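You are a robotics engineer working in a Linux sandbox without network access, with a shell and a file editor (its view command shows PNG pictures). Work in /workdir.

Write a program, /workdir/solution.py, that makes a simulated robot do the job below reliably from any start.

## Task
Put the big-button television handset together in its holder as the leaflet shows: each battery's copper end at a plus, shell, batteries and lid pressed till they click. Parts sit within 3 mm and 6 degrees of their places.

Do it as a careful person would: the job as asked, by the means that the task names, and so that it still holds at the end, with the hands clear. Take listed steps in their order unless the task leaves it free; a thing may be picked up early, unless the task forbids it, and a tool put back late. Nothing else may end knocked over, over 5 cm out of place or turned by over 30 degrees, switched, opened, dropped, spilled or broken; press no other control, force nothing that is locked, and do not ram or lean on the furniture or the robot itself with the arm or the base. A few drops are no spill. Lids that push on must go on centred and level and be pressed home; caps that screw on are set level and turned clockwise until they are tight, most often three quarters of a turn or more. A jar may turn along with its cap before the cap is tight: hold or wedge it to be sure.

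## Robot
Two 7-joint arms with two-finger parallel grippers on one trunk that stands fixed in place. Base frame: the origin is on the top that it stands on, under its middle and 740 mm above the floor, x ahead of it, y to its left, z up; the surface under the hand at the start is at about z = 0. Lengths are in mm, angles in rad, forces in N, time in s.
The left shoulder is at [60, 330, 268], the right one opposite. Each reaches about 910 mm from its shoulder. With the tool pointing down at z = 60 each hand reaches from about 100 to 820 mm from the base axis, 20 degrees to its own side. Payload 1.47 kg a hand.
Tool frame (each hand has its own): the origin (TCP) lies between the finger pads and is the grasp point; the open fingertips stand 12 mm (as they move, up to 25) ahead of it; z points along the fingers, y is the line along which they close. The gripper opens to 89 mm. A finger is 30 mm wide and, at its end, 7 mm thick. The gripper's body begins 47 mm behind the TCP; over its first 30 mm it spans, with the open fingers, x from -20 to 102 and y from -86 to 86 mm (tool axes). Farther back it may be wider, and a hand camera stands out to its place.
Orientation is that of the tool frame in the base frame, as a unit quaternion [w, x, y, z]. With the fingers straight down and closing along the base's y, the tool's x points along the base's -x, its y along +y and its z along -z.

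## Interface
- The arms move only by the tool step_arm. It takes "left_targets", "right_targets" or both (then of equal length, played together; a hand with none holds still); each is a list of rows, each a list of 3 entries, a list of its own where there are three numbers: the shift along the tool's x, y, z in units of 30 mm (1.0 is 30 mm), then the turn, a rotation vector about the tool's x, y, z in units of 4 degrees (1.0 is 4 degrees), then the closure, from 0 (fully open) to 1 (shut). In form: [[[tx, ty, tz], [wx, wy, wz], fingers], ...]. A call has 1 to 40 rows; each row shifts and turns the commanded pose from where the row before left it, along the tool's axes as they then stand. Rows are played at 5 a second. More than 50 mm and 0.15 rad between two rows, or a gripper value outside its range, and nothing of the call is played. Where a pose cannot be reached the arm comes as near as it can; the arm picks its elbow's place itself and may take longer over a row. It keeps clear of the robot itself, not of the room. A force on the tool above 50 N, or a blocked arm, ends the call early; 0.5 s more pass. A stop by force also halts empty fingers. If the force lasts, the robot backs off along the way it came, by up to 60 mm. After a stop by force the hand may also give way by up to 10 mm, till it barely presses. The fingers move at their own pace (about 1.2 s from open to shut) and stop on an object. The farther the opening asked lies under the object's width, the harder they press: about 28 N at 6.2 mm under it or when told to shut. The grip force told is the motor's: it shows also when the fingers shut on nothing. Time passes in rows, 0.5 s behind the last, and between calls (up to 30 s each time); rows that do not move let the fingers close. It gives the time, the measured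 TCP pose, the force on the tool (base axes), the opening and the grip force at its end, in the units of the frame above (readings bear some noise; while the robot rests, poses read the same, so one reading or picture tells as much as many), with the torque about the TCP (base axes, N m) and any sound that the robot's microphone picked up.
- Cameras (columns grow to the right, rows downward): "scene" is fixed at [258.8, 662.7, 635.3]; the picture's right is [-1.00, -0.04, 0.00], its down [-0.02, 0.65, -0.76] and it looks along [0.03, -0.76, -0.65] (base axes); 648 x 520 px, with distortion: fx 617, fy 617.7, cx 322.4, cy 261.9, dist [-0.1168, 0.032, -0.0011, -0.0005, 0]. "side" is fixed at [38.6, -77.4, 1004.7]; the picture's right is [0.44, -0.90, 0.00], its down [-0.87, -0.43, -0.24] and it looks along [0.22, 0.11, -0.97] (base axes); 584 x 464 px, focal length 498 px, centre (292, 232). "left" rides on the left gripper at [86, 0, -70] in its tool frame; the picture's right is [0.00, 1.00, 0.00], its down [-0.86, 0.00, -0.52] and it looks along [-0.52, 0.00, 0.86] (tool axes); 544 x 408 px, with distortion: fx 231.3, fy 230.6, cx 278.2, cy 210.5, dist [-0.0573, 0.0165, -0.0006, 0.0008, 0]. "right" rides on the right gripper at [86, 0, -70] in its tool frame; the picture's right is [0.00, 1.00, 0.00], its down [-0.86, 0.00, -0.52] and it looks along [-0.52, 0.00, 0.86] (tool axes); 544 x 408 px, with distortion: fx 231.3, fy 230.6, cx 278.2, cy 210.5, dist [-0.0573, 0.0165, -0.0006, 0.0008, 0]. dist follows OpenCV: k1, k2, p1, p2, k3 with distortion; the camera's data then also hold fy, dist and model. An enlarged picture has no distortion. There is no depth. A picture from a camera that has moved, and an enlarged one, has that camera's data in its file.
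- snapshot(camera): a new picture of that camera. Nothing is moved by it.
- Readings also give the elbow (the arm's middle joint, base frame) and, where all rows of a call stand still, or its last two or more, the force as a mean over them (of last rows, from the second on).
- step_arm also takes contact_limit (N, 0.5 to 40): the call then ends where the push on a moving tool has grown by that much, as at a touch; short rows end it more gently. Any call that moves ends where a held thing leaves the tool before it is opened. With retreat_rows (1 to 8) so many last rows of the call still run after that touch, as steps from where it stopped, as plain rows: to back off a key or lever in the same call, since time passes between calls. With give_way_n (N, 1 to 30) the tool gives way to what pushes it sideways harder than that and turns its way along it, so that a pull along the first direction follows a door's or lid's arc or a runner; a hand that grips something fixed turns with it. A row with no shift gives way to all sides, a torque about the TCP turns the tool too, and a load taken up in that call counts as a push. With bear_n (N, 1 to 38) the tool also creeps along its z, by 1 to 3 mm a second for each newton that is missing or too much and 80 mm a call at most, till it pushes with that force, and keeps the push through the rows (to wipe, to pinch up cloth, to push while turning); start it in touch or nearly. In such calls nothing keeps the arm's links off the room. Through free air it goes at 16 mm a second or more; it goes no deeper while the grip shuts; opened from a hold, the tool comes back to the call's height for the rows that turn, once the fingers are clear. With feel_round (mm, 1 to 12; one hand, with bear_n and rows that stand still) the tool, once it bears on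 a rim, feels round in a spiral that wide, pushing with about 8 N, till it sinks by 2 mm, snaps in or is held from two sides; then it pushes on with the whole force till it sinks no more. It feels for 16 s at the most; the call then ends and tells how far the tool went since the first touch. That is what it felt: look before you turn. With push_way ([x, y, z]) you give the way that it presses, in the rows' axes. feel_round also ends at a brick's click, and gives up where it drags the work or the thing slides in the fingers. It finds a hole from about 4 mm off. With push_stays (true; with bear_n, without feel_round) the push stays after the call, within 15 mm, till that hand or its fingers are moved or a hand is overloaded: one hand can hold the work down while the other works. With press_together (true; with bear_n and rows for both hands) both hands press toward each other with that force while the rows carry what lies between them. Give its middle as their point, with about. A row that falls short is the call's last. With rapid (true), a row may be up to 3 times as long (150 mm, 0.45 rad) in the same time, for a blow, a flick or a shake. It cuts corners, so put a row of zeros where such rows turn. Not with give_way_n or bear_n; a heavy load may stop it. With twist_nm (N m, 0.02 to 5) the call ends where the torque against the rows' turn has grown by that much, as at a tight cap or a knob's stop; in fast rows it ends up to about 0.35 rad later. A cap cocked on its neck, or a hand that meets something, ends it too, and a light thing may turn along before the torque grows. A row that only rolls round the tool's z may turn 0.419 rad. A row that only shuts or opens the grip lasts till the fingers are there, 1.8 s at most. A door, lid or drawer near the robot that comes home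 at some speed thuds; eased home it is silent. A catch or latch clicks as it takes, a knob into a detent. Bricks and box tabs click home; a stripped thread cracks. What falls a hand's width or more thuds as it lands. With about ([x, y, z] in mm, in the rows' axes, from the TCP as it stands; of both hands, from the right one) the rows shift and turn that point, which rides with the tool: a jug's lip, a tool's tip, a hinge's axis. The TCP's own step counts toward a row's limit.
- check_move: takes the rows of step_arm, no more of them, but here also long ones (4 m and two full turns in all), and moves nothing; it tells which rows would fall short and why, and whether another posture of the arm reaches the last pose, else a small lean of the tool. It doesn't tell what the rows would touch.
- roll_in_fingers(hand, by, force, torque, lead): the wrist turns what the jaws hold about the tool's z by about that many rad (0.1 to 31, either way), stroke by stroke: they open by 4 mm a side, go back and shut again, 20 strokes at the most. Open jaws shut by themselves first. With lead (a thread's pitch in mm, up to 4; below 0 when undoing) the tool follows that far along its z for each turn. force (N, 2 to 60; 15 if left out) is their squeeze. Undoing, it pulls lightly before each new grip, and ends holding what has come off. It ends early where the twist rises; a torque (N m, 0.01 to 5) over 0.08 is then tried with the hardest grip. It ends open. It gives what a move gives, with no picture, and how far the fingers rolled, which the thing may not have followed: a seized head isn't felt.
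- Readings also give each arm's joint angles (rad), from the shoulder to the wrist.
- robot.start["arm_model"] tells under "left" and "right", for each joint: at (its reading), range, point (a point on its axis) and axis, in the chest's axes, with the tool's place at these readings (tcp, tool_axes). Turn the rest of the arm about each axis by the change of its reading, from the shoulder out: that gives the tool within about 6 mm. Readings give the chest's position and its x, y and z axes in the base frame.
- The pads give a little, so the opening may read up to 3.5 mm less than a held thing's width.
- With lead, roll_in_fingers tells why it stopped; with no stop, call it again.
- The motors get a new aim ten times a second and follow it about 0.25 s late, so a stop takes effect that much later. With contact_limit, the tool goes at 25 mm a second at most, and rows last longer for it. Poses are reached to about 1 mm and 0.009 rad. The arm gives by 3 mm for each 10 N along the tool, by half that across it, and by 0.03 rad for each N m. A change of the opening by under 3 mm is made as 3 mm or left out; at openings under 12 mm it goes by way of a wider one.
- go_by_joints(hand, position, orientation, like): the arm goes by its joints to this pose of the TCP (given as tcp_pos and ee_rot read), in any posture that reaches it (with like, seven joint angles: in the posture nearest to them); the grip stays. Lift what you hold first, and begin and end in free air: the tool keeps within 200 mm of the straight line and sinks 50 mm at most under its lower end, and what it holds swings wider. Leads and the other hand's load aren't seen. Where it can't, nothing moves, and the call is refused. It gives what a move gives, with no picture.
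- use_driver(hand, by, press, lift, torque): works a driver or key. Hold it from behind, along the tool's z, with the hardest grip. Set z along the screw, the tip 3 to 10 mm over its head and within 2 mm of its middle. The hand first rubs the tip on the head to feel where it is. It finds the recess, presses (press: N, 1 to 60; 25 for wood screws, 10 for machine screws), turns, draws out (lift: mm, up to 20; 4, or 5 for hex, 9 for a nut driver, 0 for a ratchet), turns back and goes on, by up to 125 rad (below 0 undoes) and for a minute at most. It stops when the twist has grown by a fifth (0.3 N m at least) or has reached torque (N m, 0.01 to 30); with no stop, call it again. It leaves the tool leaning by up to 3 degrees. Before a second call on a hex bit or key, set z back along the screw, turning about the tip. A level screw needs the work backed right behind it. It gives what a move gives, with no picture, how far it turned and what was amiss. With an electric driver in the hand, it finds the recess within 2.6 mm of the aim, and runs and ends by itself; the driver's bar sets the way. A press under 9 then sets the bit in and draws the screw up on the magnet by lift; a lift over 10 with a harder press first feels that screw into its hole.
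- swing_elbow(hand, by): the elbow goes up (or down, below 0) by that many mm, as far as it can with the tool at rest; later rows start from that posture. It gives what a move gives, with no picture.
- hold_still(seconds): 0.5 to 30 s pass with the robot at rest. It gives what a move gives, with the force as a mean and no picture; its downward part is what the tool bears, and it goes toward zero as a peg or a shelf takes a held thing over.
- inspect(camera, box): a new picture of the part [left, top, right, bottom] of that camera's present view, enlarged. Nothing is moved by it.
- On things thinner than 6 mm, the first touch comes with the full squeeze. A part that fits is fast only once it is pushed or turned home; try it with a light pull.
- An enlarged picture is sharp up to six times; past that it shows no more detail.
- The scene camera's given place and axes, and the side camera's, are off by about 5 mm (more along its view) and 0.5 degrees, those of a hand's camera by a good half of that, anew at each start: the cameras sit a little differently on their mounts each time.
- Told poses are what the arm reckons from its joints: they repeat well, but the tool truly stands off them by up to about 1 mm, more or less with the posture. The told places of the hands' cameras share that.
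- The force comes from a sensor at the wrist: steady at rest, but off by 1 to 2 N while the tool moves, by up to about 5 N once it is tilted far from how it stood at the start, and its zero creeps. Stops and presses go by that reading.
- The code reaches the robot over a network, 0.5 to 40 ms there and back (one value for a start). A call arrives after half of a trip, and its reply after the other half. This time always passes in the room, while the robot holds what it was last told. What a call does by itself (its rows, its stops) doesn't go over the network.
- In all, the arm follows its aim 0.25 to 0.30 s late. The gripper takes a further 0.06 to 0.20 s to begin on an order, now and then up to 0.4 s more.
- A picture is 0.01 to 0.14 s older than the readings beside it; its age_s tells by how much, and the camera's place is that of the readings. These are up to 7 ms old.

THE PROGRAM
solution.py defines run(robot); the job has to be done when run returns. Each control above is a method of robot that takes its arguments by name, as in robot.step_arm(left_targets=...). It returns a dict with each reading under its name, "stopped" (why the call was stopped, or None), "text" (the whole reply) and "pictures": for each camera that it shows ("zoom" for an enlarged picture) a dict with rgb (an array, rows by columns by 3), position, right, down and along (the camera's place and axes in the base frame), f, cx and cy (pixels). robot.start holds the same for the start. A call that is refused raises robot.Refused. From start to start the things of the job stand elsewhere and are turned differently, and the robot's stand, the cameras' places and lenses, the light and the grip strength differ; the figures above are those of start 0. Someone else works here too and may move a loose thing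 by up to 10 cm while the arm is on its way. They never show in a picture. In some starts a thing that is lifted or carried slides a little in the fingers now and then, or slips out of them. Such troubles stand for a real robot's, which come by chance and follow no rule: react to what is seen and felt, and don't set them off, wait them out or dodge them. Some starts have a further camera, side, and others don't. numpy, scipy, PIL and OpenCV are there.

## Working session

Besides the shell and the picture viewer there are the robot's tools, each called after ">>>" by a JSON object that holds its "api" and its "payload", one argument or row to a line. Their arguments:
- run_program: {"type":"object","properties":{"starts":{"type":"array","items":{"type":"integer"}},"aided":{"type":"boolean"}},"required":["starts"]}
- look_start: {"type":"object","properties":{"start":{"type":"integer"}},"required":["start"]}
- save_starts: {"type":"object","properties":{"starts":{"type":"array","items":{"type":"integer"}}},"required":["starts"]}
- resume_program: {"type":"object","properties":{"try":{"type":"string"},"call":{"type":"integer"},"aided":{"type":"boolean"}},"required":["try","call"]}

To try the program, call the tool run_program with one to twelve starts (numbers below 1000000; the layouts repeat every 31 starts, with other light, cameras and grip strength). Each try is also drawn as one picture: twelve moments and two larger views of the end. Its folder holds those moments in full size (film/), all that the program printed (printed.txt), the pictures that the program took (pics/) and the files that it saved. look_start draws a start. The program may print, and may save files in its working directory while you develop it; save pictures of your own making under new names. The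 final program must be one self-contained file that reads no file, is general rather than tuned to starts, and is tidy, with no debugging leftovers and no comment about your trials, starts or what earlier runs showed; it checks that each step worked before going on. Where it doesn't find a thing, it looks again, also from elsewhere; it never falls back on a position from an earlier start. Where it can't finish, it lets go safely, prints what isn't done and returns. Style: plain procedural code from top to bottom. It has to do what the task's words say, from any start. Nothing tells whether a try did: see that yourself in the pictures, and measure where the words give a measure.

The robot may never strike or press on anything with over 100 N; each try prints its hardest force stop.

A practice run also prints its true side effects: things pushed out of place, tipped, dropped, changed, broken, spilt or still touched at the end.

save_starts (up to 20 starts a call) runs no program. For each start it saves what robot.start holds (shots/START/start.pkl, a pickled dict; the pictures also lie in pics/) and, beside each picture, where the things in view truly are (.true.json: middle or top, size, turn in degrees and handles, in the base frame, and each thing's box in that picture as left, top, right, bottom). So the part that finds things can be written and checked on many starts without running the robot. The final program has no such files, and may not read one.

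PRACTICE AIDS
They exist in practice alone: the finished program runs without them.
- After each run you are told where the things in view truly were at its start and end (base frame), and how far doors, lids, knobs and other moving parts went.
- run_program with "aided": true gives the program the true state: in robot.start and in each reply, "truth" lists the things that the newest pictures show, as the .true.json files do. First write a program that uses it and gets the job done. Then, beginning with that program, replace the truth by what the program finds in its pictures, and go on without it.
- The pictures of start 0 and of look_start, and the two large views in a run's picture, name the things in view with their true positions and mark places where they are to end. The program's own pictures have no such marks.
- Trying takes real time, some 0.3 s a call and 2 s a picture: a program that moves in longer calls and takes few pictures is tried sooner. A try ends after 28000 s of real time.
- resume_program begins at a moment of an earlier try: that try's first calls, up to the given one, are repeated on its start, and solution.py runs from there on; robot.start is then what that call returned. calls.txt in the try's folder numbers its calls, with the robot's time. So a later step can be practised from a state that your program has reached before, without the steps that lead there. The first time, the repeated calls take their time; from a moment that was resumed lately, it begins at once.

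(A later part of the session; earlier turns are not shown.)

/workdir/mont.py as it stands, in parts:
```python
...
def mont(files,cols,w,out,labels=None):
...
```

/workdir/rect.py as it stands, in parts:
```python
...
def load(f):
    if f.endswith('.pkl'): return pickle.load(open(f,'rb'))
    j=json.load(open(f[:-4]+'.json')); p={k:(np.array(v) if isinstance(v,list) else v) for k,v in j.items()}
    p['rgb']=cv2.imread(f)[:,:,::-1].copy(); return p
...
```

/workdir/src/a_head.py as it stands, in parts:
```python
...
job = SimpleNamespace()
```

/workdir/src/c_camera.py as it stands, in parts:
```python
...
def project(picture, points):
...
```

```bash
cd /workdir && cat fit0.py truth.py mont.py m2.py rect.py; ls runs; ls runs/008_start3; ls runs/008_start3/pics | head -80
```

```text
import numpy as np,cv2
from scipy.spatial.transform import Rotation as Rot
from scipy.optimize import least_squares
from rect import *
def rect_(x,y,l,w): return np.array([[x-l/2,y-w/2],[x+l/2,y-w/2],[x+l/2,y+w/2],[x-l/2,y+w/2]])
def disc(x,y,d,n=24):
    a=np.arange(n)*2*np.pi/n; return np.c_[x+d/2*np.cos(a),y+d/2*np.sin(a)]
def outline(poly,z,n=None):
    P=[];T=[]
    for a,b in zip(poly,np.roll(poly,-1,0)):
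        k=(n or 8) if len(poly)<=4 else 1
        t=(b-a)/np.linalg.norm(b-a)
        for s in (np.linspace(.12,.88,k) if k>1 else [.5]): P.append([*(a+s*(b-a)),z]);T.append([*t,0])
    return np.c_[P,T]
def fix(p,d):
    A=np.c_[p['right'],p['down'],p['along']]; q=dict(p)
    u,_,vt=np.linalg.svd(A); A=u@vt
    q['position']=p['position']+A@d[:3]; A=A@Rot.from_rotvec(np.radians(d[3:6])).as_matrix()
    q['right'],q['down'],q['along']=A.T
    if len(d)>6: q['f']=p['f']*(1+d[6]/100)
    return q
def place(E,pose):
    R=Rot.from_euler('z',pose[3],degrees=True).as_matrix(); return np.c_[E[:,:3]@R.T+pose[:3],E[:,3:]@R.T]
def measure(p,E,reach,img,sign=0):
    uv=proj(p,E[:,:3]); t=proj(p,E[:,:3]+.1*E[:,3:])-uv; t/=np.linalg.norm(t,axis=1)[:,None]; n=np.c_[t[:,1],-t[:,0]]
    k=p['f']/((E[:,:3]-p['position'])@p['along']); r=int(max(3,reach*np.median(k)))
    s=np.arange(-r-1,r+2)
    g=uv[:,None,None]+s[None,:,None,None]*n[:,None,None]+np.arange(-3,4)[None,None,:,None]*t[:,None,None]
    g=g.astype(np.float32); v=cv2.remap(img,g[...,0].reshape(len(E),-1),g[...,1].reshape(len(E),-1),cv2.INTER_LINEAR,borderMode=cv2.BORDER_REPLICATE).reshape(len(E),len(s),7,-1).mean(2)
    d=v[:,2:]-v[:,:-2]; d=np.maximum(sign*d[...,0],0) if sign else np.linalg.norm(d,axis=2)
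    i=np.argmax(d*np.exp(-.5*(s[1:-1]/r)**2),1); ok=(i>0)&(i<d.shape[1]-1); i=np.clip(i,1,d.shape[1]-2); a=np.arange(len(E))
    l,c,rr=d[a,i-1],d[a,i],d[a,i+1]; off=s[1:-1][i]+np.clip(.5*(l-rr)/np.minimum(l-2*c+rr,-1e-6),-1,1)
    H,W=img.shape[:2]; ok&=(uv[:,0]>5)&(uv[:,0]<W-5)&(uv[:,1]>5)&(uv[:,1]<H-5)
    return uv+off[:,None]*n,n,k,c*ok
def draw(p,E,q=None,gain=1.5):
    im=(np.clip(p['rgb'][:,:,::-1]/255*gain,0,1)**0.65*255).astype(np.uint8).copy()
    for u in proj(p,E[:,:3]): cv2.circle(im,tuple(np.clip(np.round(u*4),-1e5,1e5).astype(int).tolist()),3,(0,0,255),-1,cv2.LINE_AA,2)
    if q is not None:
        for u in q: cv2.circle(im,tuple(np.round(u*4).astype(int).tolist()),3,(0,255,0),-1,cv2.LINE_AA,2)
    return im
def gn(res,x,prior=None,x0=None,scale=.15,it=4):
    x=np.array(x,float); x0=x.copy() if x0 is None else x0
    prior=np.full(len(x),1e3) if prior is None else np.array(prior,float)
    for _ in range(it):
        r=res(x); J=np.stack([(res(x+1e-3*e)-r)/1e-3 for e in np.eye(len(x))],1)
        dx=np.zeros(len(x))
        for j in range(8):
            rr=r+J@dx; sc=max(scale,np.median(abs(rr))*1.5)
            w=1/(1+(rr/sc)**2)**2/sc**2
            dx=-np.linalg.solve((J.T*w)@J+np.diag(prior**-2.),(J.T*w)@r+(x-x0)/prior**2)
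        x=x+dx
    return x
def hidden(P,eye,solids,eps=.15):
    out=np.zeros(len(P),bool); D=eye-P
    for poly,z0,z1 in solids:
        if z1-z0<.3: continue
        t=np.roll(poly,-1,0)-poly; n=np.c_[t[:,1],-t[:,0],np.zeros(len(t))]; n/=np.linalg.norm(n,axis=1)[:,None]
        N=np.vstack([n,[0,0,1],[0,0,-1]]); d=np.r_[(n[:,:2]*poly).sum(1),z1,-z0]-eps
        den=D@N.T+1e-9; tt=(d-P@N.T)/den
        out|=np.maximum(np.where(den<0,tt,-np.inf).max(1),0)<np.minimum(np.where(den>0,tt,np.inf).min(1),1)
    return out
def all_edges(solids,n=10):
    E=[]
    for poly,z0,z1 in solids:
        E.append(outline(poly,z1,n))
        if z0!=z1:
            E.append(outline(poly,z0,n))
            if len(poly)==4: E.append([[*c,z0+s*(z1-z0),0,0,1] for c in poly for s in(.3,.5,.7)])
    return np.vstack(E)
def geofit(pics,model,g,pose,reaches=(2.5,1.5,1,.6,.4,.3),fixed=(),out=None,n=10,thr=2.5,zprior=.3):
    keys=list(g); views=sorted({k for k,_ in pics})
    x=np.r_[pose,list(g.values()),np.zeros(3*len(views))]; x0=x.copy(); ng=len(keys)
    for _,p in pics: p['img']=cv2.GaussianBlur(p['rgb'].astype(np.float32),(0,0),.8)
    class G: pass
    def sol(x):
        o=G(); o.__dict__=dict(zip(keys,x[4:4+ng])); return model(o)
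    def ps(x,k): i=4+ng+3*views.index(k); return x[:4]+np.r_[x[i:i+3],0]
    for j,reach in enumerate(reaches):
        so=sol(x); E0=all_edges(so,n); M=[]
        for k,p in pics:
            R=Rot.from_euler('z',x[3],degrees=True).as_matrix(); eye=R.T@(p['position']-x[:3])
            uv,nn,kk,c=measure(p,place(E0,ps(x,k)),reach,p['img']); M.append((uv,nn,kk,(c>thr)&~hidden(E0[:,:3],eye,so)))
        def res(x):
            E0=all_edges(sol(x),n)
            return np.concatenate([((proj(p,place(E0[m],ps(x,k))[:,:3])-uv[m])*nn[m]).sum(1)/kk[m] for (k,p),(uv,nn,kk,m) in zip(pics,M)])
        pr=np.r_[99,99,zprior,99,[1e-3 if (j<1 or k in fixed) else 1 for k in keys],[.05]*3*len(views)]
        x=gn(res,x,pr,x0,max(.1,reach/4),1)
    print('pose',x[:4].round(2),'med',np.median(abs(res(x))).round(3),dict(zip(keys,x[4:4+ng].round(2).tolist())))
    return [draw(p,place(all_edges(sol(x),n),ps(x,k))[m]) for (k,p),(uv,nn,kk,m) in zip(pics,M)]
import json,glob,numpy as np
GUESS={11:(305,10),13:(305,-90),14:(305,-90),18:(355,-140),21:(355,-140),26:(305,10)}
def things(s):
    th={}
    for f in glob.glob(f'shots/{s%31}/pics/*.true.json'):
        for t in json.load(open(f))['things']: th[(t['name'],tuple(t['centre']))]=t
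    return list(th.values())
def bench(s):
    for t in things(s):
        if 'front' in t['name']: return np.array(t['centre'][:2]),t['yaw']
    return np.array(GUESS[s%31],float),-90.
if __name__=='__main__':
    D={}
    for s in range(31):
        c,y=bench(s); a=np.radians(y); R=np.array([[np.cos(a),np.sin(a)],[-np.sin(a),np.cos(a)]])
        for t in things(s):
            q=R@(np.array(t['centre'][:2])-c); D.setdefault(t['name'],[]).append([*q,t['centre'][2],(t['yaw']-y+180)%360-180,*t['size'],min(np.hypot(t['centre'][0]-60,t['centre'][1]-k) for k in(330,-330)),np.hypot(*t['centre'][:2])])
    np.set_printoptions(precision=0,suppress=True,linewidth=150)
    for k,v in D.items(): v=np.array(v); print(k,len(v),'\n   ',v.min(0),'\n   ',v.max(0))
    print(np.array(D['handset back shell'])[:,3])
import sys,cv2,numpy as np
def mont(files,cols,w,out,labels=None):
    ims=[]
    for i,f in enumerate(files):
        im=cv2.imread(f) if isinstance(f,str) else f
        h=int(im.shape[0]*w/im.shape[1]); im=cv2.resize(im,(w,h),interpolation=cv2.INTER_AREA if w<im.shape[1] else cv2.INTER_CUBIC)
        cv2.putText(im,labels[i] if labels else (f[-28:] if isinstance(f,str) else str(i)),(3,14),0,0.45,(0,255,255),1)
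        ims.append(im)
    H=max(i.shape[0] for i in ims)
    ims=[np.pad(i,((0,H-i.shape[0]),(0,0),(0,0))) for i in ims]
    while len(ims)%cols: ims.append(np.zeros_like(ims[0]))
    cv2.imwrite(out,np.vstack([np.hstack(ims[i:i+cols]) for i in range(0,len(ims),cols)]))
if __name__=='__main__':
    mont(sys.argv[4:],int(sys.argv[2]),int(sys.argv[3]),sys.argv[1])
import sys,cv2,numpy as np
from mont import mont
# brightened montage
fs=sys.argv[4:]
ims=[]
for f in fs:
    im=cv2.imread(f).astype(np.float32)/255
    ims.append((np.clip(im*1.5,0,1)**0.65*255).astype(np.uint8))
mont(ims,int(sys.argv[2]),int(sys.argv[3]),sys.argv[1],[f[-24:] for f in fs])
import numpy as np,cv2,pickle,json
from lib0 import proj
def load(f):
    if f.endswith('.pkl'): return pickle.load(open(f,'rb'))
    j=json.load(open(f[:-4]+'.json')); p={k:(np.array(v) if isinstance(v,list) else v) for k,v in j.items()}
    p['rgb']=cv2.imread(f)[:,:,::-1].copy(); return p
def rectify(pics,O,U,V,ur,vr,s):
    us=np.arange(ur[0],ur[1],1/s); vs=np.arange(vr[0],vr[1],1/s)
    P=np.array(O,float)+us[None,:,None]*np.array(U,float)+vs[:,None,None]*np.array(V,float)
    out=np.zeros(P.shape,np.uint8)
    for p in pics:
        uv=proj(p,P).astype(np.float32)
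        im=cv2.remap(p['rgb'],uv[...,0],uv[...,1],cv2.INTER_CUBIC)
        H,W=p['rgb'].shape[:2]
        m=(uv[...,0]>2)&(uv[...,0]<W-3)&(uv[...,1]>2)&(uv[...,1]<H-3)&((P-p['position'])@p['along']>0)
        out[m]=im[m]
    return out
def show(im,ur,vr,s,f,tick=5,gain=1.5):
    im=(np.clip(im[:,:,::-1]/255*gain,0,1)**0.65*255).astype(np.uint8).copy()
    ov=im.copy()
    for u in range(int(np.ceil(ur[0]/tick))*tick,int(ur[1])+1,tick):
        x=int(round((u-ur[0])*s)); cv2.line(ov,(x,0),(x,im.shape[0]),(0,0,255) if u%(2*tick)==0 else (255,255,0),1)
    for v in range(int(np.ceil(vr[0]/tick))*tick,int(vr[1])+1,tick):
        y=int(round((v-vr[0])*s)); cv2.line(ov,(0,y),(im.shape[1],y),(0,0,255) if v%(2*tick)==0 else (255,255,0),1)
    im=cv2.addWeighted(im,.75,ov,.25,0)
    for u in range(int(np.ceil(ur[0]/tick/2))*tick*2,int(ur[1])+1,tick*2): cv2.putText(im,str(u),(int((u-ur[0])*s)-8,12),0,.4,(0,255,255),1)
    for v in range(int(np.ceil(vr[0]/tick/2))*tick*2,int(vr[1])+1,tick*2): cv2.putText(im,str(v),(0,int((v-vr[0])*s)+4),0,.4,(0,255,255),1)
    if f: cv2.imwrite(f,im)
    return im
003_start0
004_start0
005_start0
006_start0
007_start12
007_start3
008_start12
008_start13
008_start14
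008_start17
008_start21
008_start24
008_start3
008_start30
008_start4
008_start7
calls.txt
data.pkl
film
film.png
pics
printed.txt
solution.py
000_left.json
000_left.png
000_right.json
000_right.png
000_scene.json
000_scene.png
000_side.json
000_side.png
003_right.json
003_right.png
004_zoom.json
004_zoom.png
005_zoom.json
005_zoom.png
006_zoom.json
006_zoom.png
007_zoom.json
007_zoom.png
008_zoom.json
008_zoom.png
009_zoom.json
009_zoom.png
010_zoom.json
010_zoom.png
013_right.json
013_right.png
014_zoom.json
014_zoom.png
015_zoom.json
015_zoom.png
016_zoom.json
016_zoom.png
017_zoom.json
017_zoom.png
018_zoom.json
018_zoom.png
019_zoom.json
019_zoom.png
021_right.json
021_right.png
023_right.json
023_right.png
026_right.json
026_right.png
027_zoom.json
027_zoom.png
028_zoom.json
028_zoom.png
030_right.json
030_right.png
031_zoom.json
031_zoom.png
032_zoom.json
032_zoom.png
034_right.json
034_right.png
035_zoom.json
035_zoom.png
036_zoom.json
036_zoom.png
039_right.json
039_right.png
040_zoom.json
040_zoom.png
041_zoom.json
041_zoom.png
```

View /workdir/start0/pics/000_scene.png

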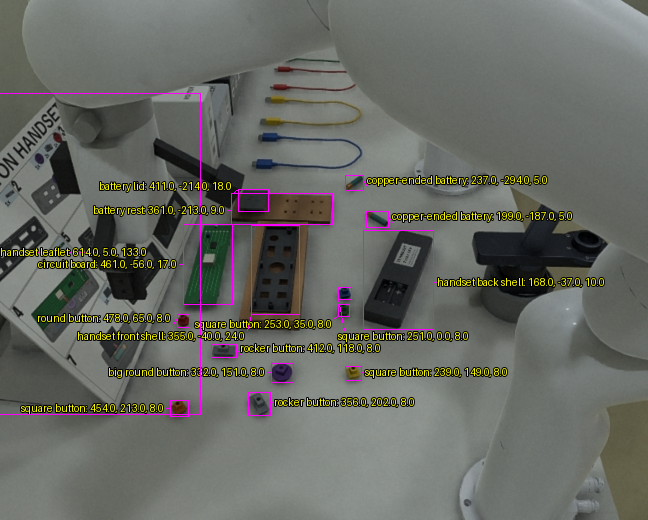

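```bash
cd /workdir && cat > ds.py <<'EOF'
import pickle,numpy as np,cv2
from mont import mont
STARTS=[3,4,7,12,13,14,17,21,24,30]
def data(s): return pickle.load(open(f'runs/008_start{s}/data.pkl','rb'))
def br(rgb): return (np.clip(rgb[:,:,::-1]/255*1.3,0,1)**0.7*255).astype(np.uint8).copy()
EOF
python -c "
from ds import *
ims=[];lab=[]
for s in STARTS:
    T,B,out=data(s)
    for o in out:
        if o[0]=='bat':
            t=o[1]; print(s,t); ims.append(br(o[2].rgb)); lab.append(f'{s} z={t[\"centre\"][2]}')
mont(ims,4,400,'v/bat.png',lab)
ims=[];lab=[]
for s in [3,12,14,17]:
    T,B,out=data(s)
    for o in out:
        if o[0]=='survey': ims.append(br(o[2].rgb)); lab.append(f'{s} {o[1]}')
mont(ims,4,450,'v/sur.png',lab)
"
```

```text
4 {'name': 'copper-ended battery', 'centre': [332.0, -276.0, 11.0], 'size': [44.0, 10.0, 10.0], 'yaw': -94.0, 'tilt': 38, 'foot_top_z': [-2.0, 24.0]}
7 {'name': 'copper-ended battery', 'centre': [296.0, -315.0, 10.0], 'size': [44.0, 10.0, 10.0], 'yaw': 81.0, 'tilt': 14, 'foot_top_z': [0.0, 21.0]}
12 {'name': 'copper-ended battery', 'centre': [513.0, 657.0, 13.0], 'size': [44.0, 10.0, 10.0], 'yaw': 63.0, 'tilt': 5, 'foot_top_z': [8.0, 19.0]}
17 {'name': 'copper-ended battery', 'centre': [695.0, -521.0, 13.0], 'size': [44.0, 10.0, 10.0], 'yaw': -32.0, 'tilt': 5, 'foot_top_z': [8.0, 19.0]}
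24 {'name': 'copper-ended battery', 'centre': [235.0, -179.0, 10.0], 'size': [44.0, 10.0, 10.0], 'yaw': 22.0, 'tilt': 28, 'foot_top_z': [-2.0, 22.0]}
30 {'name': 'copper-ended battery', 'centre': [389.0, -286.0, 10.0], 'size': [44.0, 10.0, 10.0], 'yaw': 120.0, 'tilt': 20, 'foot_top_z': [-1.0, 21.0]}
```

View /workdir/v/bat.png

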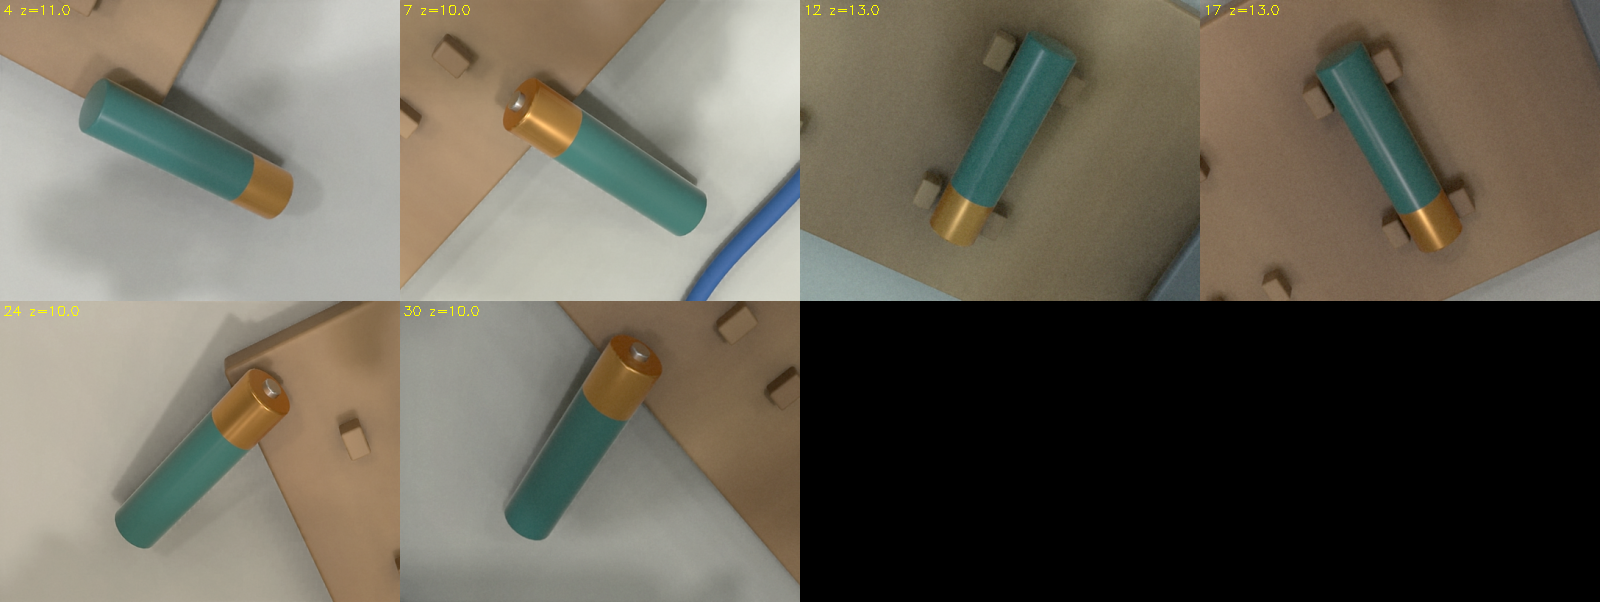

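View /workdir/v/sur.png

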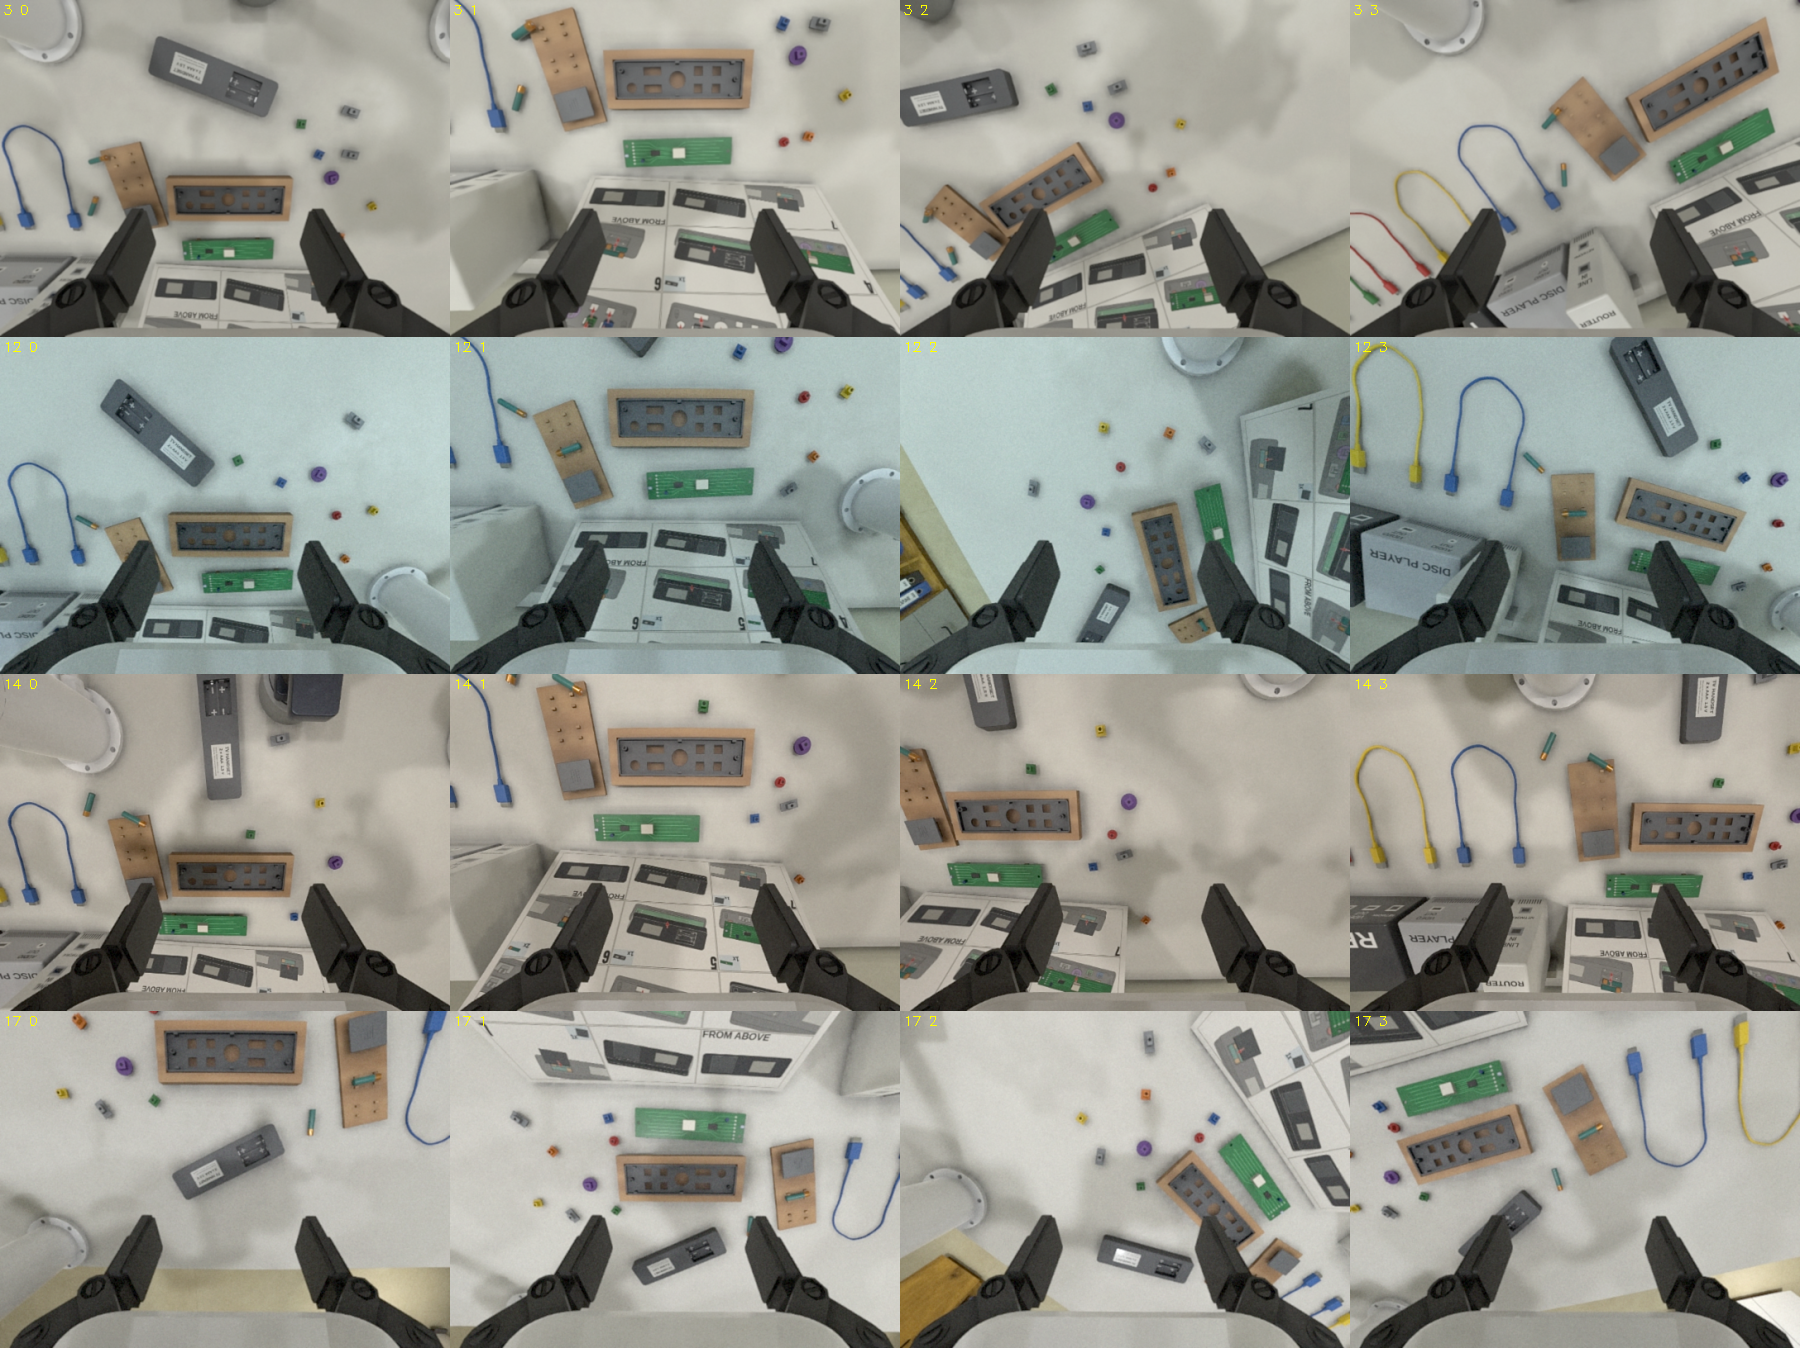

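```bash
cd /workdir && cat > lib.py <<'EOF'
import glob,os
_src=''.join(open(f).read() for f in sorted(glob.glob('/workdir/src/[a-w]_*.py')))
open('/tmp/_lib.py','w').write(_src)
exec(compile(_src,'/tmp/_lib.py','exec'))
job.mount={}; job.bench=None; job.closure={'left':0.,'right':0.}
from ds import *
EOF
cat > t7.py <<'EOF'
from lib import *
import colorsys
D={}
for s in STARTS:
    T,B,out=data(s)
    for o in out:
        if o[0]!='survey' or o[1]>1: continue
        v=o[2]; white=np.median(v.rgb[:250].reshape(-1,3),0)
        for t in T:
            if not any(k in t['name'] for k in('button','battery','lid','board','back','front')): continue
            c=np.array(t['centre'],float); u=project(v,c)
            if not(10<u[0]<534 and 10<u[1]<245): continue
            r=4 if 'button' in t['name'] or 'ended' in t['name'] else 10
            x,y=u.round().astype(int); p=(v.rgb[y-r:y+r+1,x-r:x+r+1]/white).astype(np.float32)
            h=cv2.cvtColor(p,cv2.COLOR_RGB2HSV).reshape(-1,3)
            grey=any(k in t['name'] for k in('rocker','lid','back','front'))
            m=h[np.argsort(h[:,2] if grey else -h[:,1])[len(h)//10:len(h)//2]]
            D.setdefault(t['name'],[]).append(np.median(m,0))
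np.set_printoptions(precision=2,suppress=True,linewidth=170)
for k,v in D.items():
    v=np.array(v); v=v[np.argsort(v[:,0])]; print(k,len(v)); print('  H',v[:,0].round().astype(int).tolist()); print('  S',np.percentile(v[:,1],[0,10,50,90,100]),'V',np.percentile(v[:,2],[0,10,50,90,100]))
EOF
python t7.py; python -c "
from ds import *
ims=[];lab=[]
for s in [3,12,14]:
    T,B,out=data(s)
    for o in out:
        if o[0]=='zoom': ims.append(br(o[2].rgb)); lab.append(f'{s} {o[1][\"name\"][:12]}')
mont(ims[:35],7,260,'v/a.png',lab)
"
```

```text
rocker button 24
  H [203, 207, 210, 212, 212, 213, 214, 214, 216, 216, 217, 219, 219, 219, 220, 221, 221, 223, 223, 224, 228, 231, 234, 235]
  S [0.04 0.07 0.08 0.12 0.16] V [0.33 0.36 0.41 0.5  0.58]
big round button 18
  H [263, 264, 264, 265, 265, 265, 265, 265, 265, 265, 265, 265, 265, 266, 266, 266, 267, 268]
  S [0.49 0.51 0.56 0.61 0.64] V [0.35 0.38 0.45 0.63 0.65]
square button 56
  H [21, 22, 22, 22, 22, 22, 22, 23, 23, 23, 24, 24, 46, 46, 46, 46, 46, 47, 47, 47, 47, 47, 47, 48, 49, 120, 123, 124, 125, 126, 126, 126, 126, 126, 128, 128, 128, 129, 130, 131, 136, 220, 221, 221, 221, 222, 222, 222, 222, 222, 222, 222, 222, 222, 223, 223]
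  S [0.4  0.45 0.66 0.86 0.99] V [0.28 0.38 0.59 0.79 0.89]
handset back shell 10
  H [216, 218, 223, 225, 225, 226, 227, 228, 230, 231]
  S [0.08 0.09 0.1  0.12 0.15] V [0.28 0.32 0.49 0.52 0.56]
copper-ended battery 30
  H [30, 31, 33, 39, 169, 170, 171, 174, 175, 175, 176, 177, 177, 178, 178, 178, 178, 178, 178, 179, 179, 179, 179, 179, 180, 180, 181, 181, 182, 182]
  S [0.26 0.36 0.44 0.51 0.6 ] V [0.32 0.41 0.54 0.61 0.72]
handset front shell 11
  H [21, 21, 23, 32, 117, 195, 207, 212, 221, 221, 227]
  S [0.1  0.1  0.11 0.2  0.21] V [0.25 0.3  0.44 0.54 0.54]
battery rest 7
  H [26, 26, 26, 26, 27, 27, 27]
  S [0.39 0.4  0.41 0.46 0.47] V [0.63 0.67 0.78 0.93 0.93]
round button 11
  H [1, 1, 1, 1, 2, 2, 2, 2, 3, 357, 358]
  S [0.63 0.65 0.69 0.73 0.74] V [0.47 0.56 0.63 0.7  0.71]
circuit board 10
  H [136, 139, 139, 139, 140, 140, 142, 142, 143, 144]
  S [0.36 0.36 0.43 0.49 0.54] V [0.5  0.54 0.58 0.61 0.62]
battery lid 11
  H [209, 219, 219, 219, 220, 220, 222, 222, 223, 223, 227]
  S [0.08 0.09 0.11 0.12 0.15] V [0.4  0.47 0.56 0.65 0.69]
```

View /workdir/v/a.png

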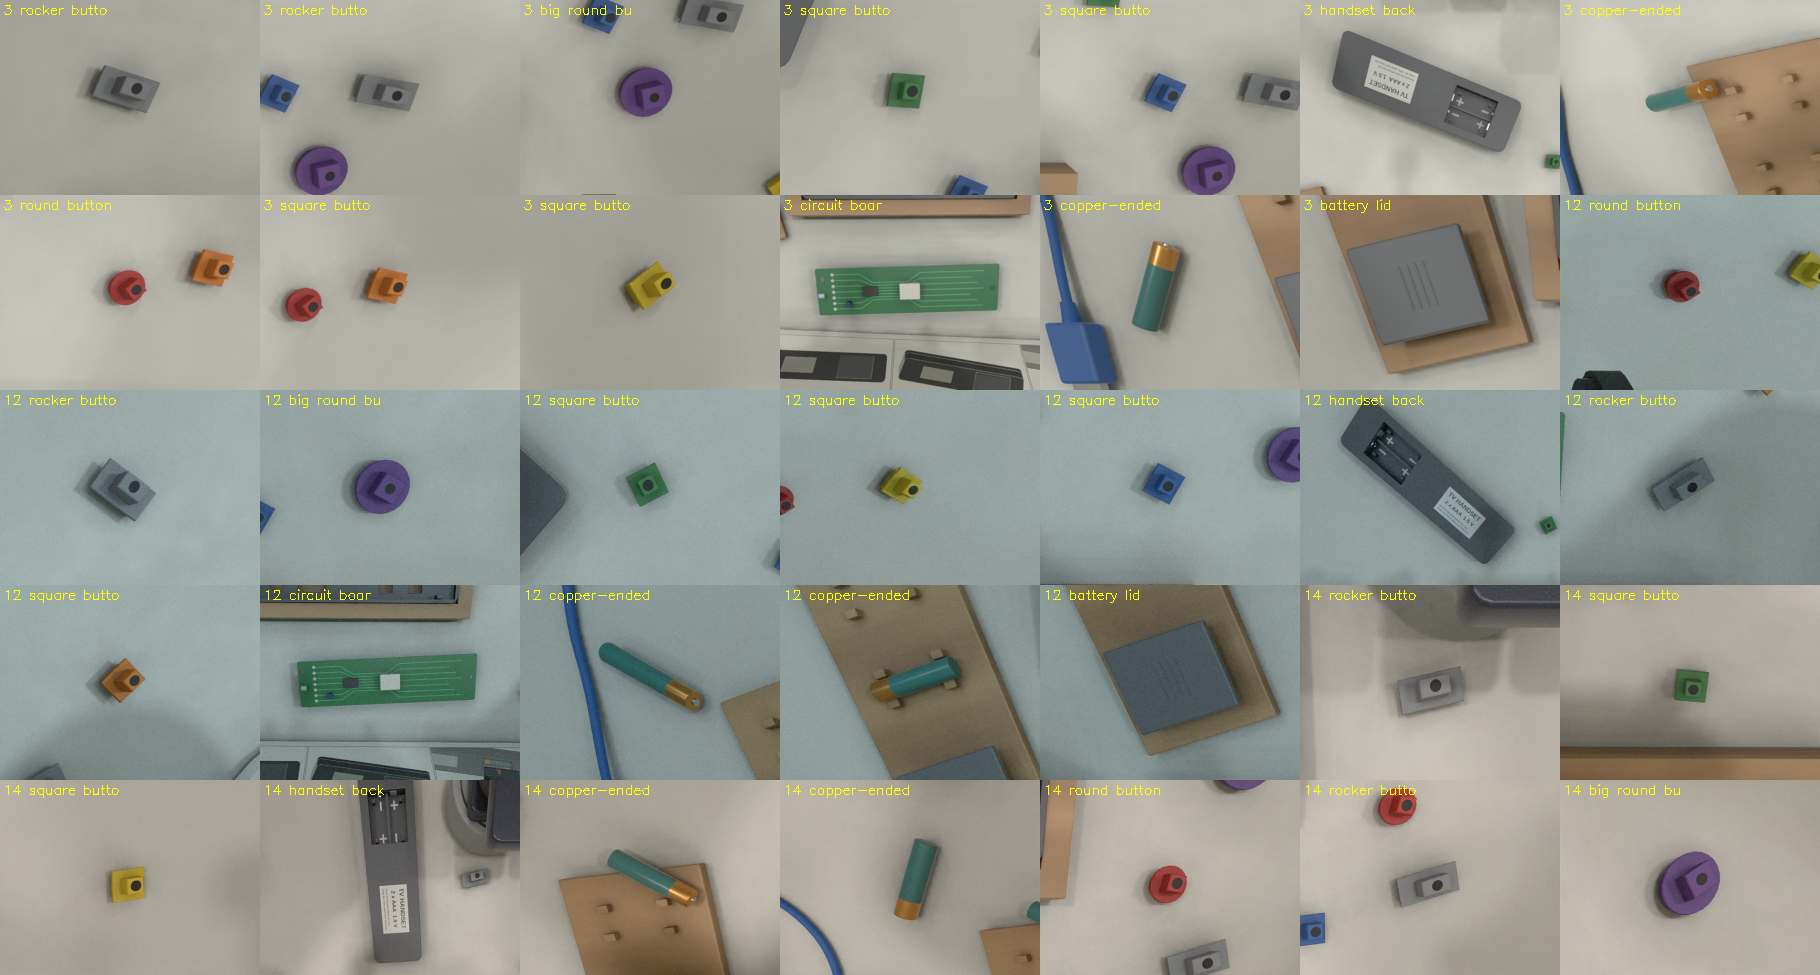

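```bash
cd /workdir && python -c "
from ds import *
ims=[];lab=[]
for s in [3,12]:
    T,B,out=data(s)
    for o in out:
        if o[0]=='cal' and o[1] in (1,2,3): ims+= [br(o[2][1+(o[1]%2)].rgb)]; lab.append(f'{s} {o[1]}')
mont(ims,3,600,'v/a.png',lab)
"; ls runs/004_start0 runs/006_start0 | tr '\n' ' '; cat cal2.py | head -40
```

```text
runs/004_start0: b239_149.pkl b239_149.png b332_151.pkl b332_151.png b356_202.pkl b356_202.png b412_118.pkl b412_118.png b454_213.pkl b454_213.png b478_65.pkl b478_65.png back.pkl back.png back0.pkl back0.png back1.pkl back1.png back2.pkl back2.png bat.pkl bat.png boardb0.pkl boardb0.png boardb1.pkl boardb1.png boardb2.pkl boardb2.png boardc0.pkl boardc0.png boardc1.pkl boardc1.png boardc2.pkl boardc2.png btn.pkl btn.png calls.txt film film.png lid.pkl lid.png lidc.pkl lidc.png o1.pkl o1.png pics printed.txt rest.pkl rest.png rest1.pkl rest1.png shell.pkl shell.png shell0.pkl shell0.png shell1.pkl shell1.png shell2.pkl shell2.png shell3.pkl shell3.png shellb.pkl shellb.png shellb0.pkl shellb0.png shellb1.pkl shellb1.png shellb2.pkl shellb2.png shellb3.pkl shellb3.png solution.py sq.pkl sq.png  runs/006_start0: L0.pkl L0.png L0_0.pkl L0_0.png L0_1.pkl L0_1.png L0_2.pkl L0_2.png L1.pkl L1.png L1_0.pkl L1_0.png L1_1.pkl L1_1.png L1_2.pkl L1_2.png L2.pkl L2.png L2_0.pkl L2_0.png L2_1.pkl L2_1.png L2_2.pkl L2_2.png L3.pkl L3.png L3_0.pkl L3_0.png L3_1.pkl L3_1.png L3_2.pkl L3_2.png L4.pkl L4.png L4_0.pkl L4_0.png L4_1.pkl L4_1.png L4_2.pkl L4_2.png L5.pkl L5.png L5_0.pkl L5_0.png L5_1.pkl L5_1.png L5_2.pkl L5_2.png R0.pkl R0.png R0_0.pkl R0_0.png R0_1.pkl R0_1.png R0_2.pkl R0_2.png R1.pkl R1.png R1_0.pkl R1_0.png R1_1.pkl R1_1.png R1_2.pkl R1_2.png R2.pkl R2.png R2_0.pkl R2_0.png R2_1.pkl R2_1.png R2_2.pkl R2_2.png R3.pkl R3.png R3_0.pkl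 R3_0.png R3_1.pkl R3_1.png R3_2.pkl R3_2.png R4.pkl R4.png R4_0.pkl R4_0.png R4_1.pkl R4_1.png R4_2.pkl R4_2.png R5.pkl R5.png R5_0.pkl R5_0.png R5_1.pkl R5_1.png R5_2.pkl R5_2.png R6.pkl R6.png R6_0.pkl R6_0.png R6_1.pkl R6_1.png R6_2.pkl R6_2.png R7.pkl R7.png R7_0.pkl R7_0.png R7_1.pkl R7_1.png R7_2.pkl R7_2.png back0.pkl back0.png back0_0.pkl back0_0.png back0_1.pkl back0_1.png back0_2.pkl back0_2.png back1.pkl back1.png back1_0.pkl back1_0.png back1_1.pkl back1_1.png back1_2.pkl back1_2.png back2.pkl back2.png back2_0.pkl back2_0.png back2_1.pkl back2_1.png back2_2.pkl back2_2.png big0.pkl big0.png big0_0.pkl big0_0.png big1.pkl big1.png big1_0.pkl big1_0.png big2.pkl big2.png big2_0.pkl big2_0.png board0.pkl board0.png board0_0.pkl board0_0.png board0_1.pkl board0_1.png board0_2.pkl board0_2.png board1.pkl board1.png board1_0.pkl board1_0.png board1_1.pkl board1_1.png board1_2.pkl board1_2.png board2.pkl board2.png board2_0.pkl board2_0.png board2_1.pkl board2_1.png board2_2.pkl board2_2.png calls.txt film film.png lid0.pkl lid0.png lid0_0.pkl lid0_0.png lid1.pkl lid1.png lid1_0.pkl lid1_0.png lid2.pkl lid2.png lid2_0.pkl lid2_0.png pics printed.txt red0.pkl red0.png red0_0.pkl red0_0.png red1.pkl red1.png red1_0.pkl red1_0.png red2.pkl red2.png red2_0.pkl red2_0.png rock0.pkl rock0.png rock0_0.pkl rock0_0.png rock1.pkl rock1.png rock1_0.pkl rock1_0.png rock2.pkl rock2.png rock2_0.pkl rock2_0.png solution.py sq0.pkl sq0.png sq0_0.pkl sq0_0.png sq1.pkl sq1.png sq1_0.pkl sq1_0.png sq2.pkl sq2.png sq2_0.pkl sq2_0.png from fit0 import *
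import glob,sys
d='runs/006_start0/'
polys=[disc(73,11,15),disc(2,0,25)]+[rect_(40,s*12.5,27,12) for s in(1,-1)]+[rect_(x,s*12.5,13,13) for s in(1,-1) for x in(-30,-58)]
E0=np.vstack([outline(p,0) for p in polys])
def model(g,eye):
    E=E0.copy(); out=np.c_[E[:,4],-E[:,3]]; far=((eye[:2]-E[:,:2])*out).sum(1)<0
    E[far,2]-=g[0]; E[:,:2]+=out*g[1]; return E
np.set_printoptions(precision=2,suppress=True,linewidth=150)
for h,n in(('R',8),('L',6)):
    pics=[(k,load(f'{d}{h}{k}_{i}.pkl')) for k in range(n) for i in range(3)]
    for _,p in pics:
        f=cv2.GaussianBlur(p['rgb'].astype(np.float32),(0,0),1); p['img']=f[...,0]-f[...,2]
    x=np.r_[np.zeros(7),355,-40,17,-90,0,0,np.zeros(6*n)]; x0=x.copy()
    def world(x,k,p):
        ps=x[7:11]; q=fix(p,x[:7]+np.r_[x[13+6*k:19+6*k],0]); R=Rot.from_euler('z',ps[3],degrees=True).as_matrix()
        return q,place(model(x[11:13],R.T@(p['position']-ps[:3])),ps)
    for reach in (4,3,2,1.2,1):
        M=[measure(*world(x,k,p),reach,p['img'],1) for k,p in pics]
        def res(x):
            out=[]
            for (k,p),(uv,nn,kk,c) in zip(pics,M):
                q,E=world(x,k,p); m=c>3; out.append(((proj(q,E[m,:3])-uv[m])*nn[m]).sum(1)/kk[m])
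            return np.concatenate(out)
        pr=np.r_[3,3,3,.5,.5,.5,float(sys.argv[1]),99,99,99,99,[1,.3] if reach<2 else [1e-3]*2,[.25,.25,.25,.05,.05,.05]*n]
        x=gn(res,x,pr,x0,.3,1)
    print(np.median(abs(res(x))),x[:7],x[7:11],x[11:13]); print(x[13:].reshape(n,6))
    np.save(f'cal{h}.npy',x[:7])
```

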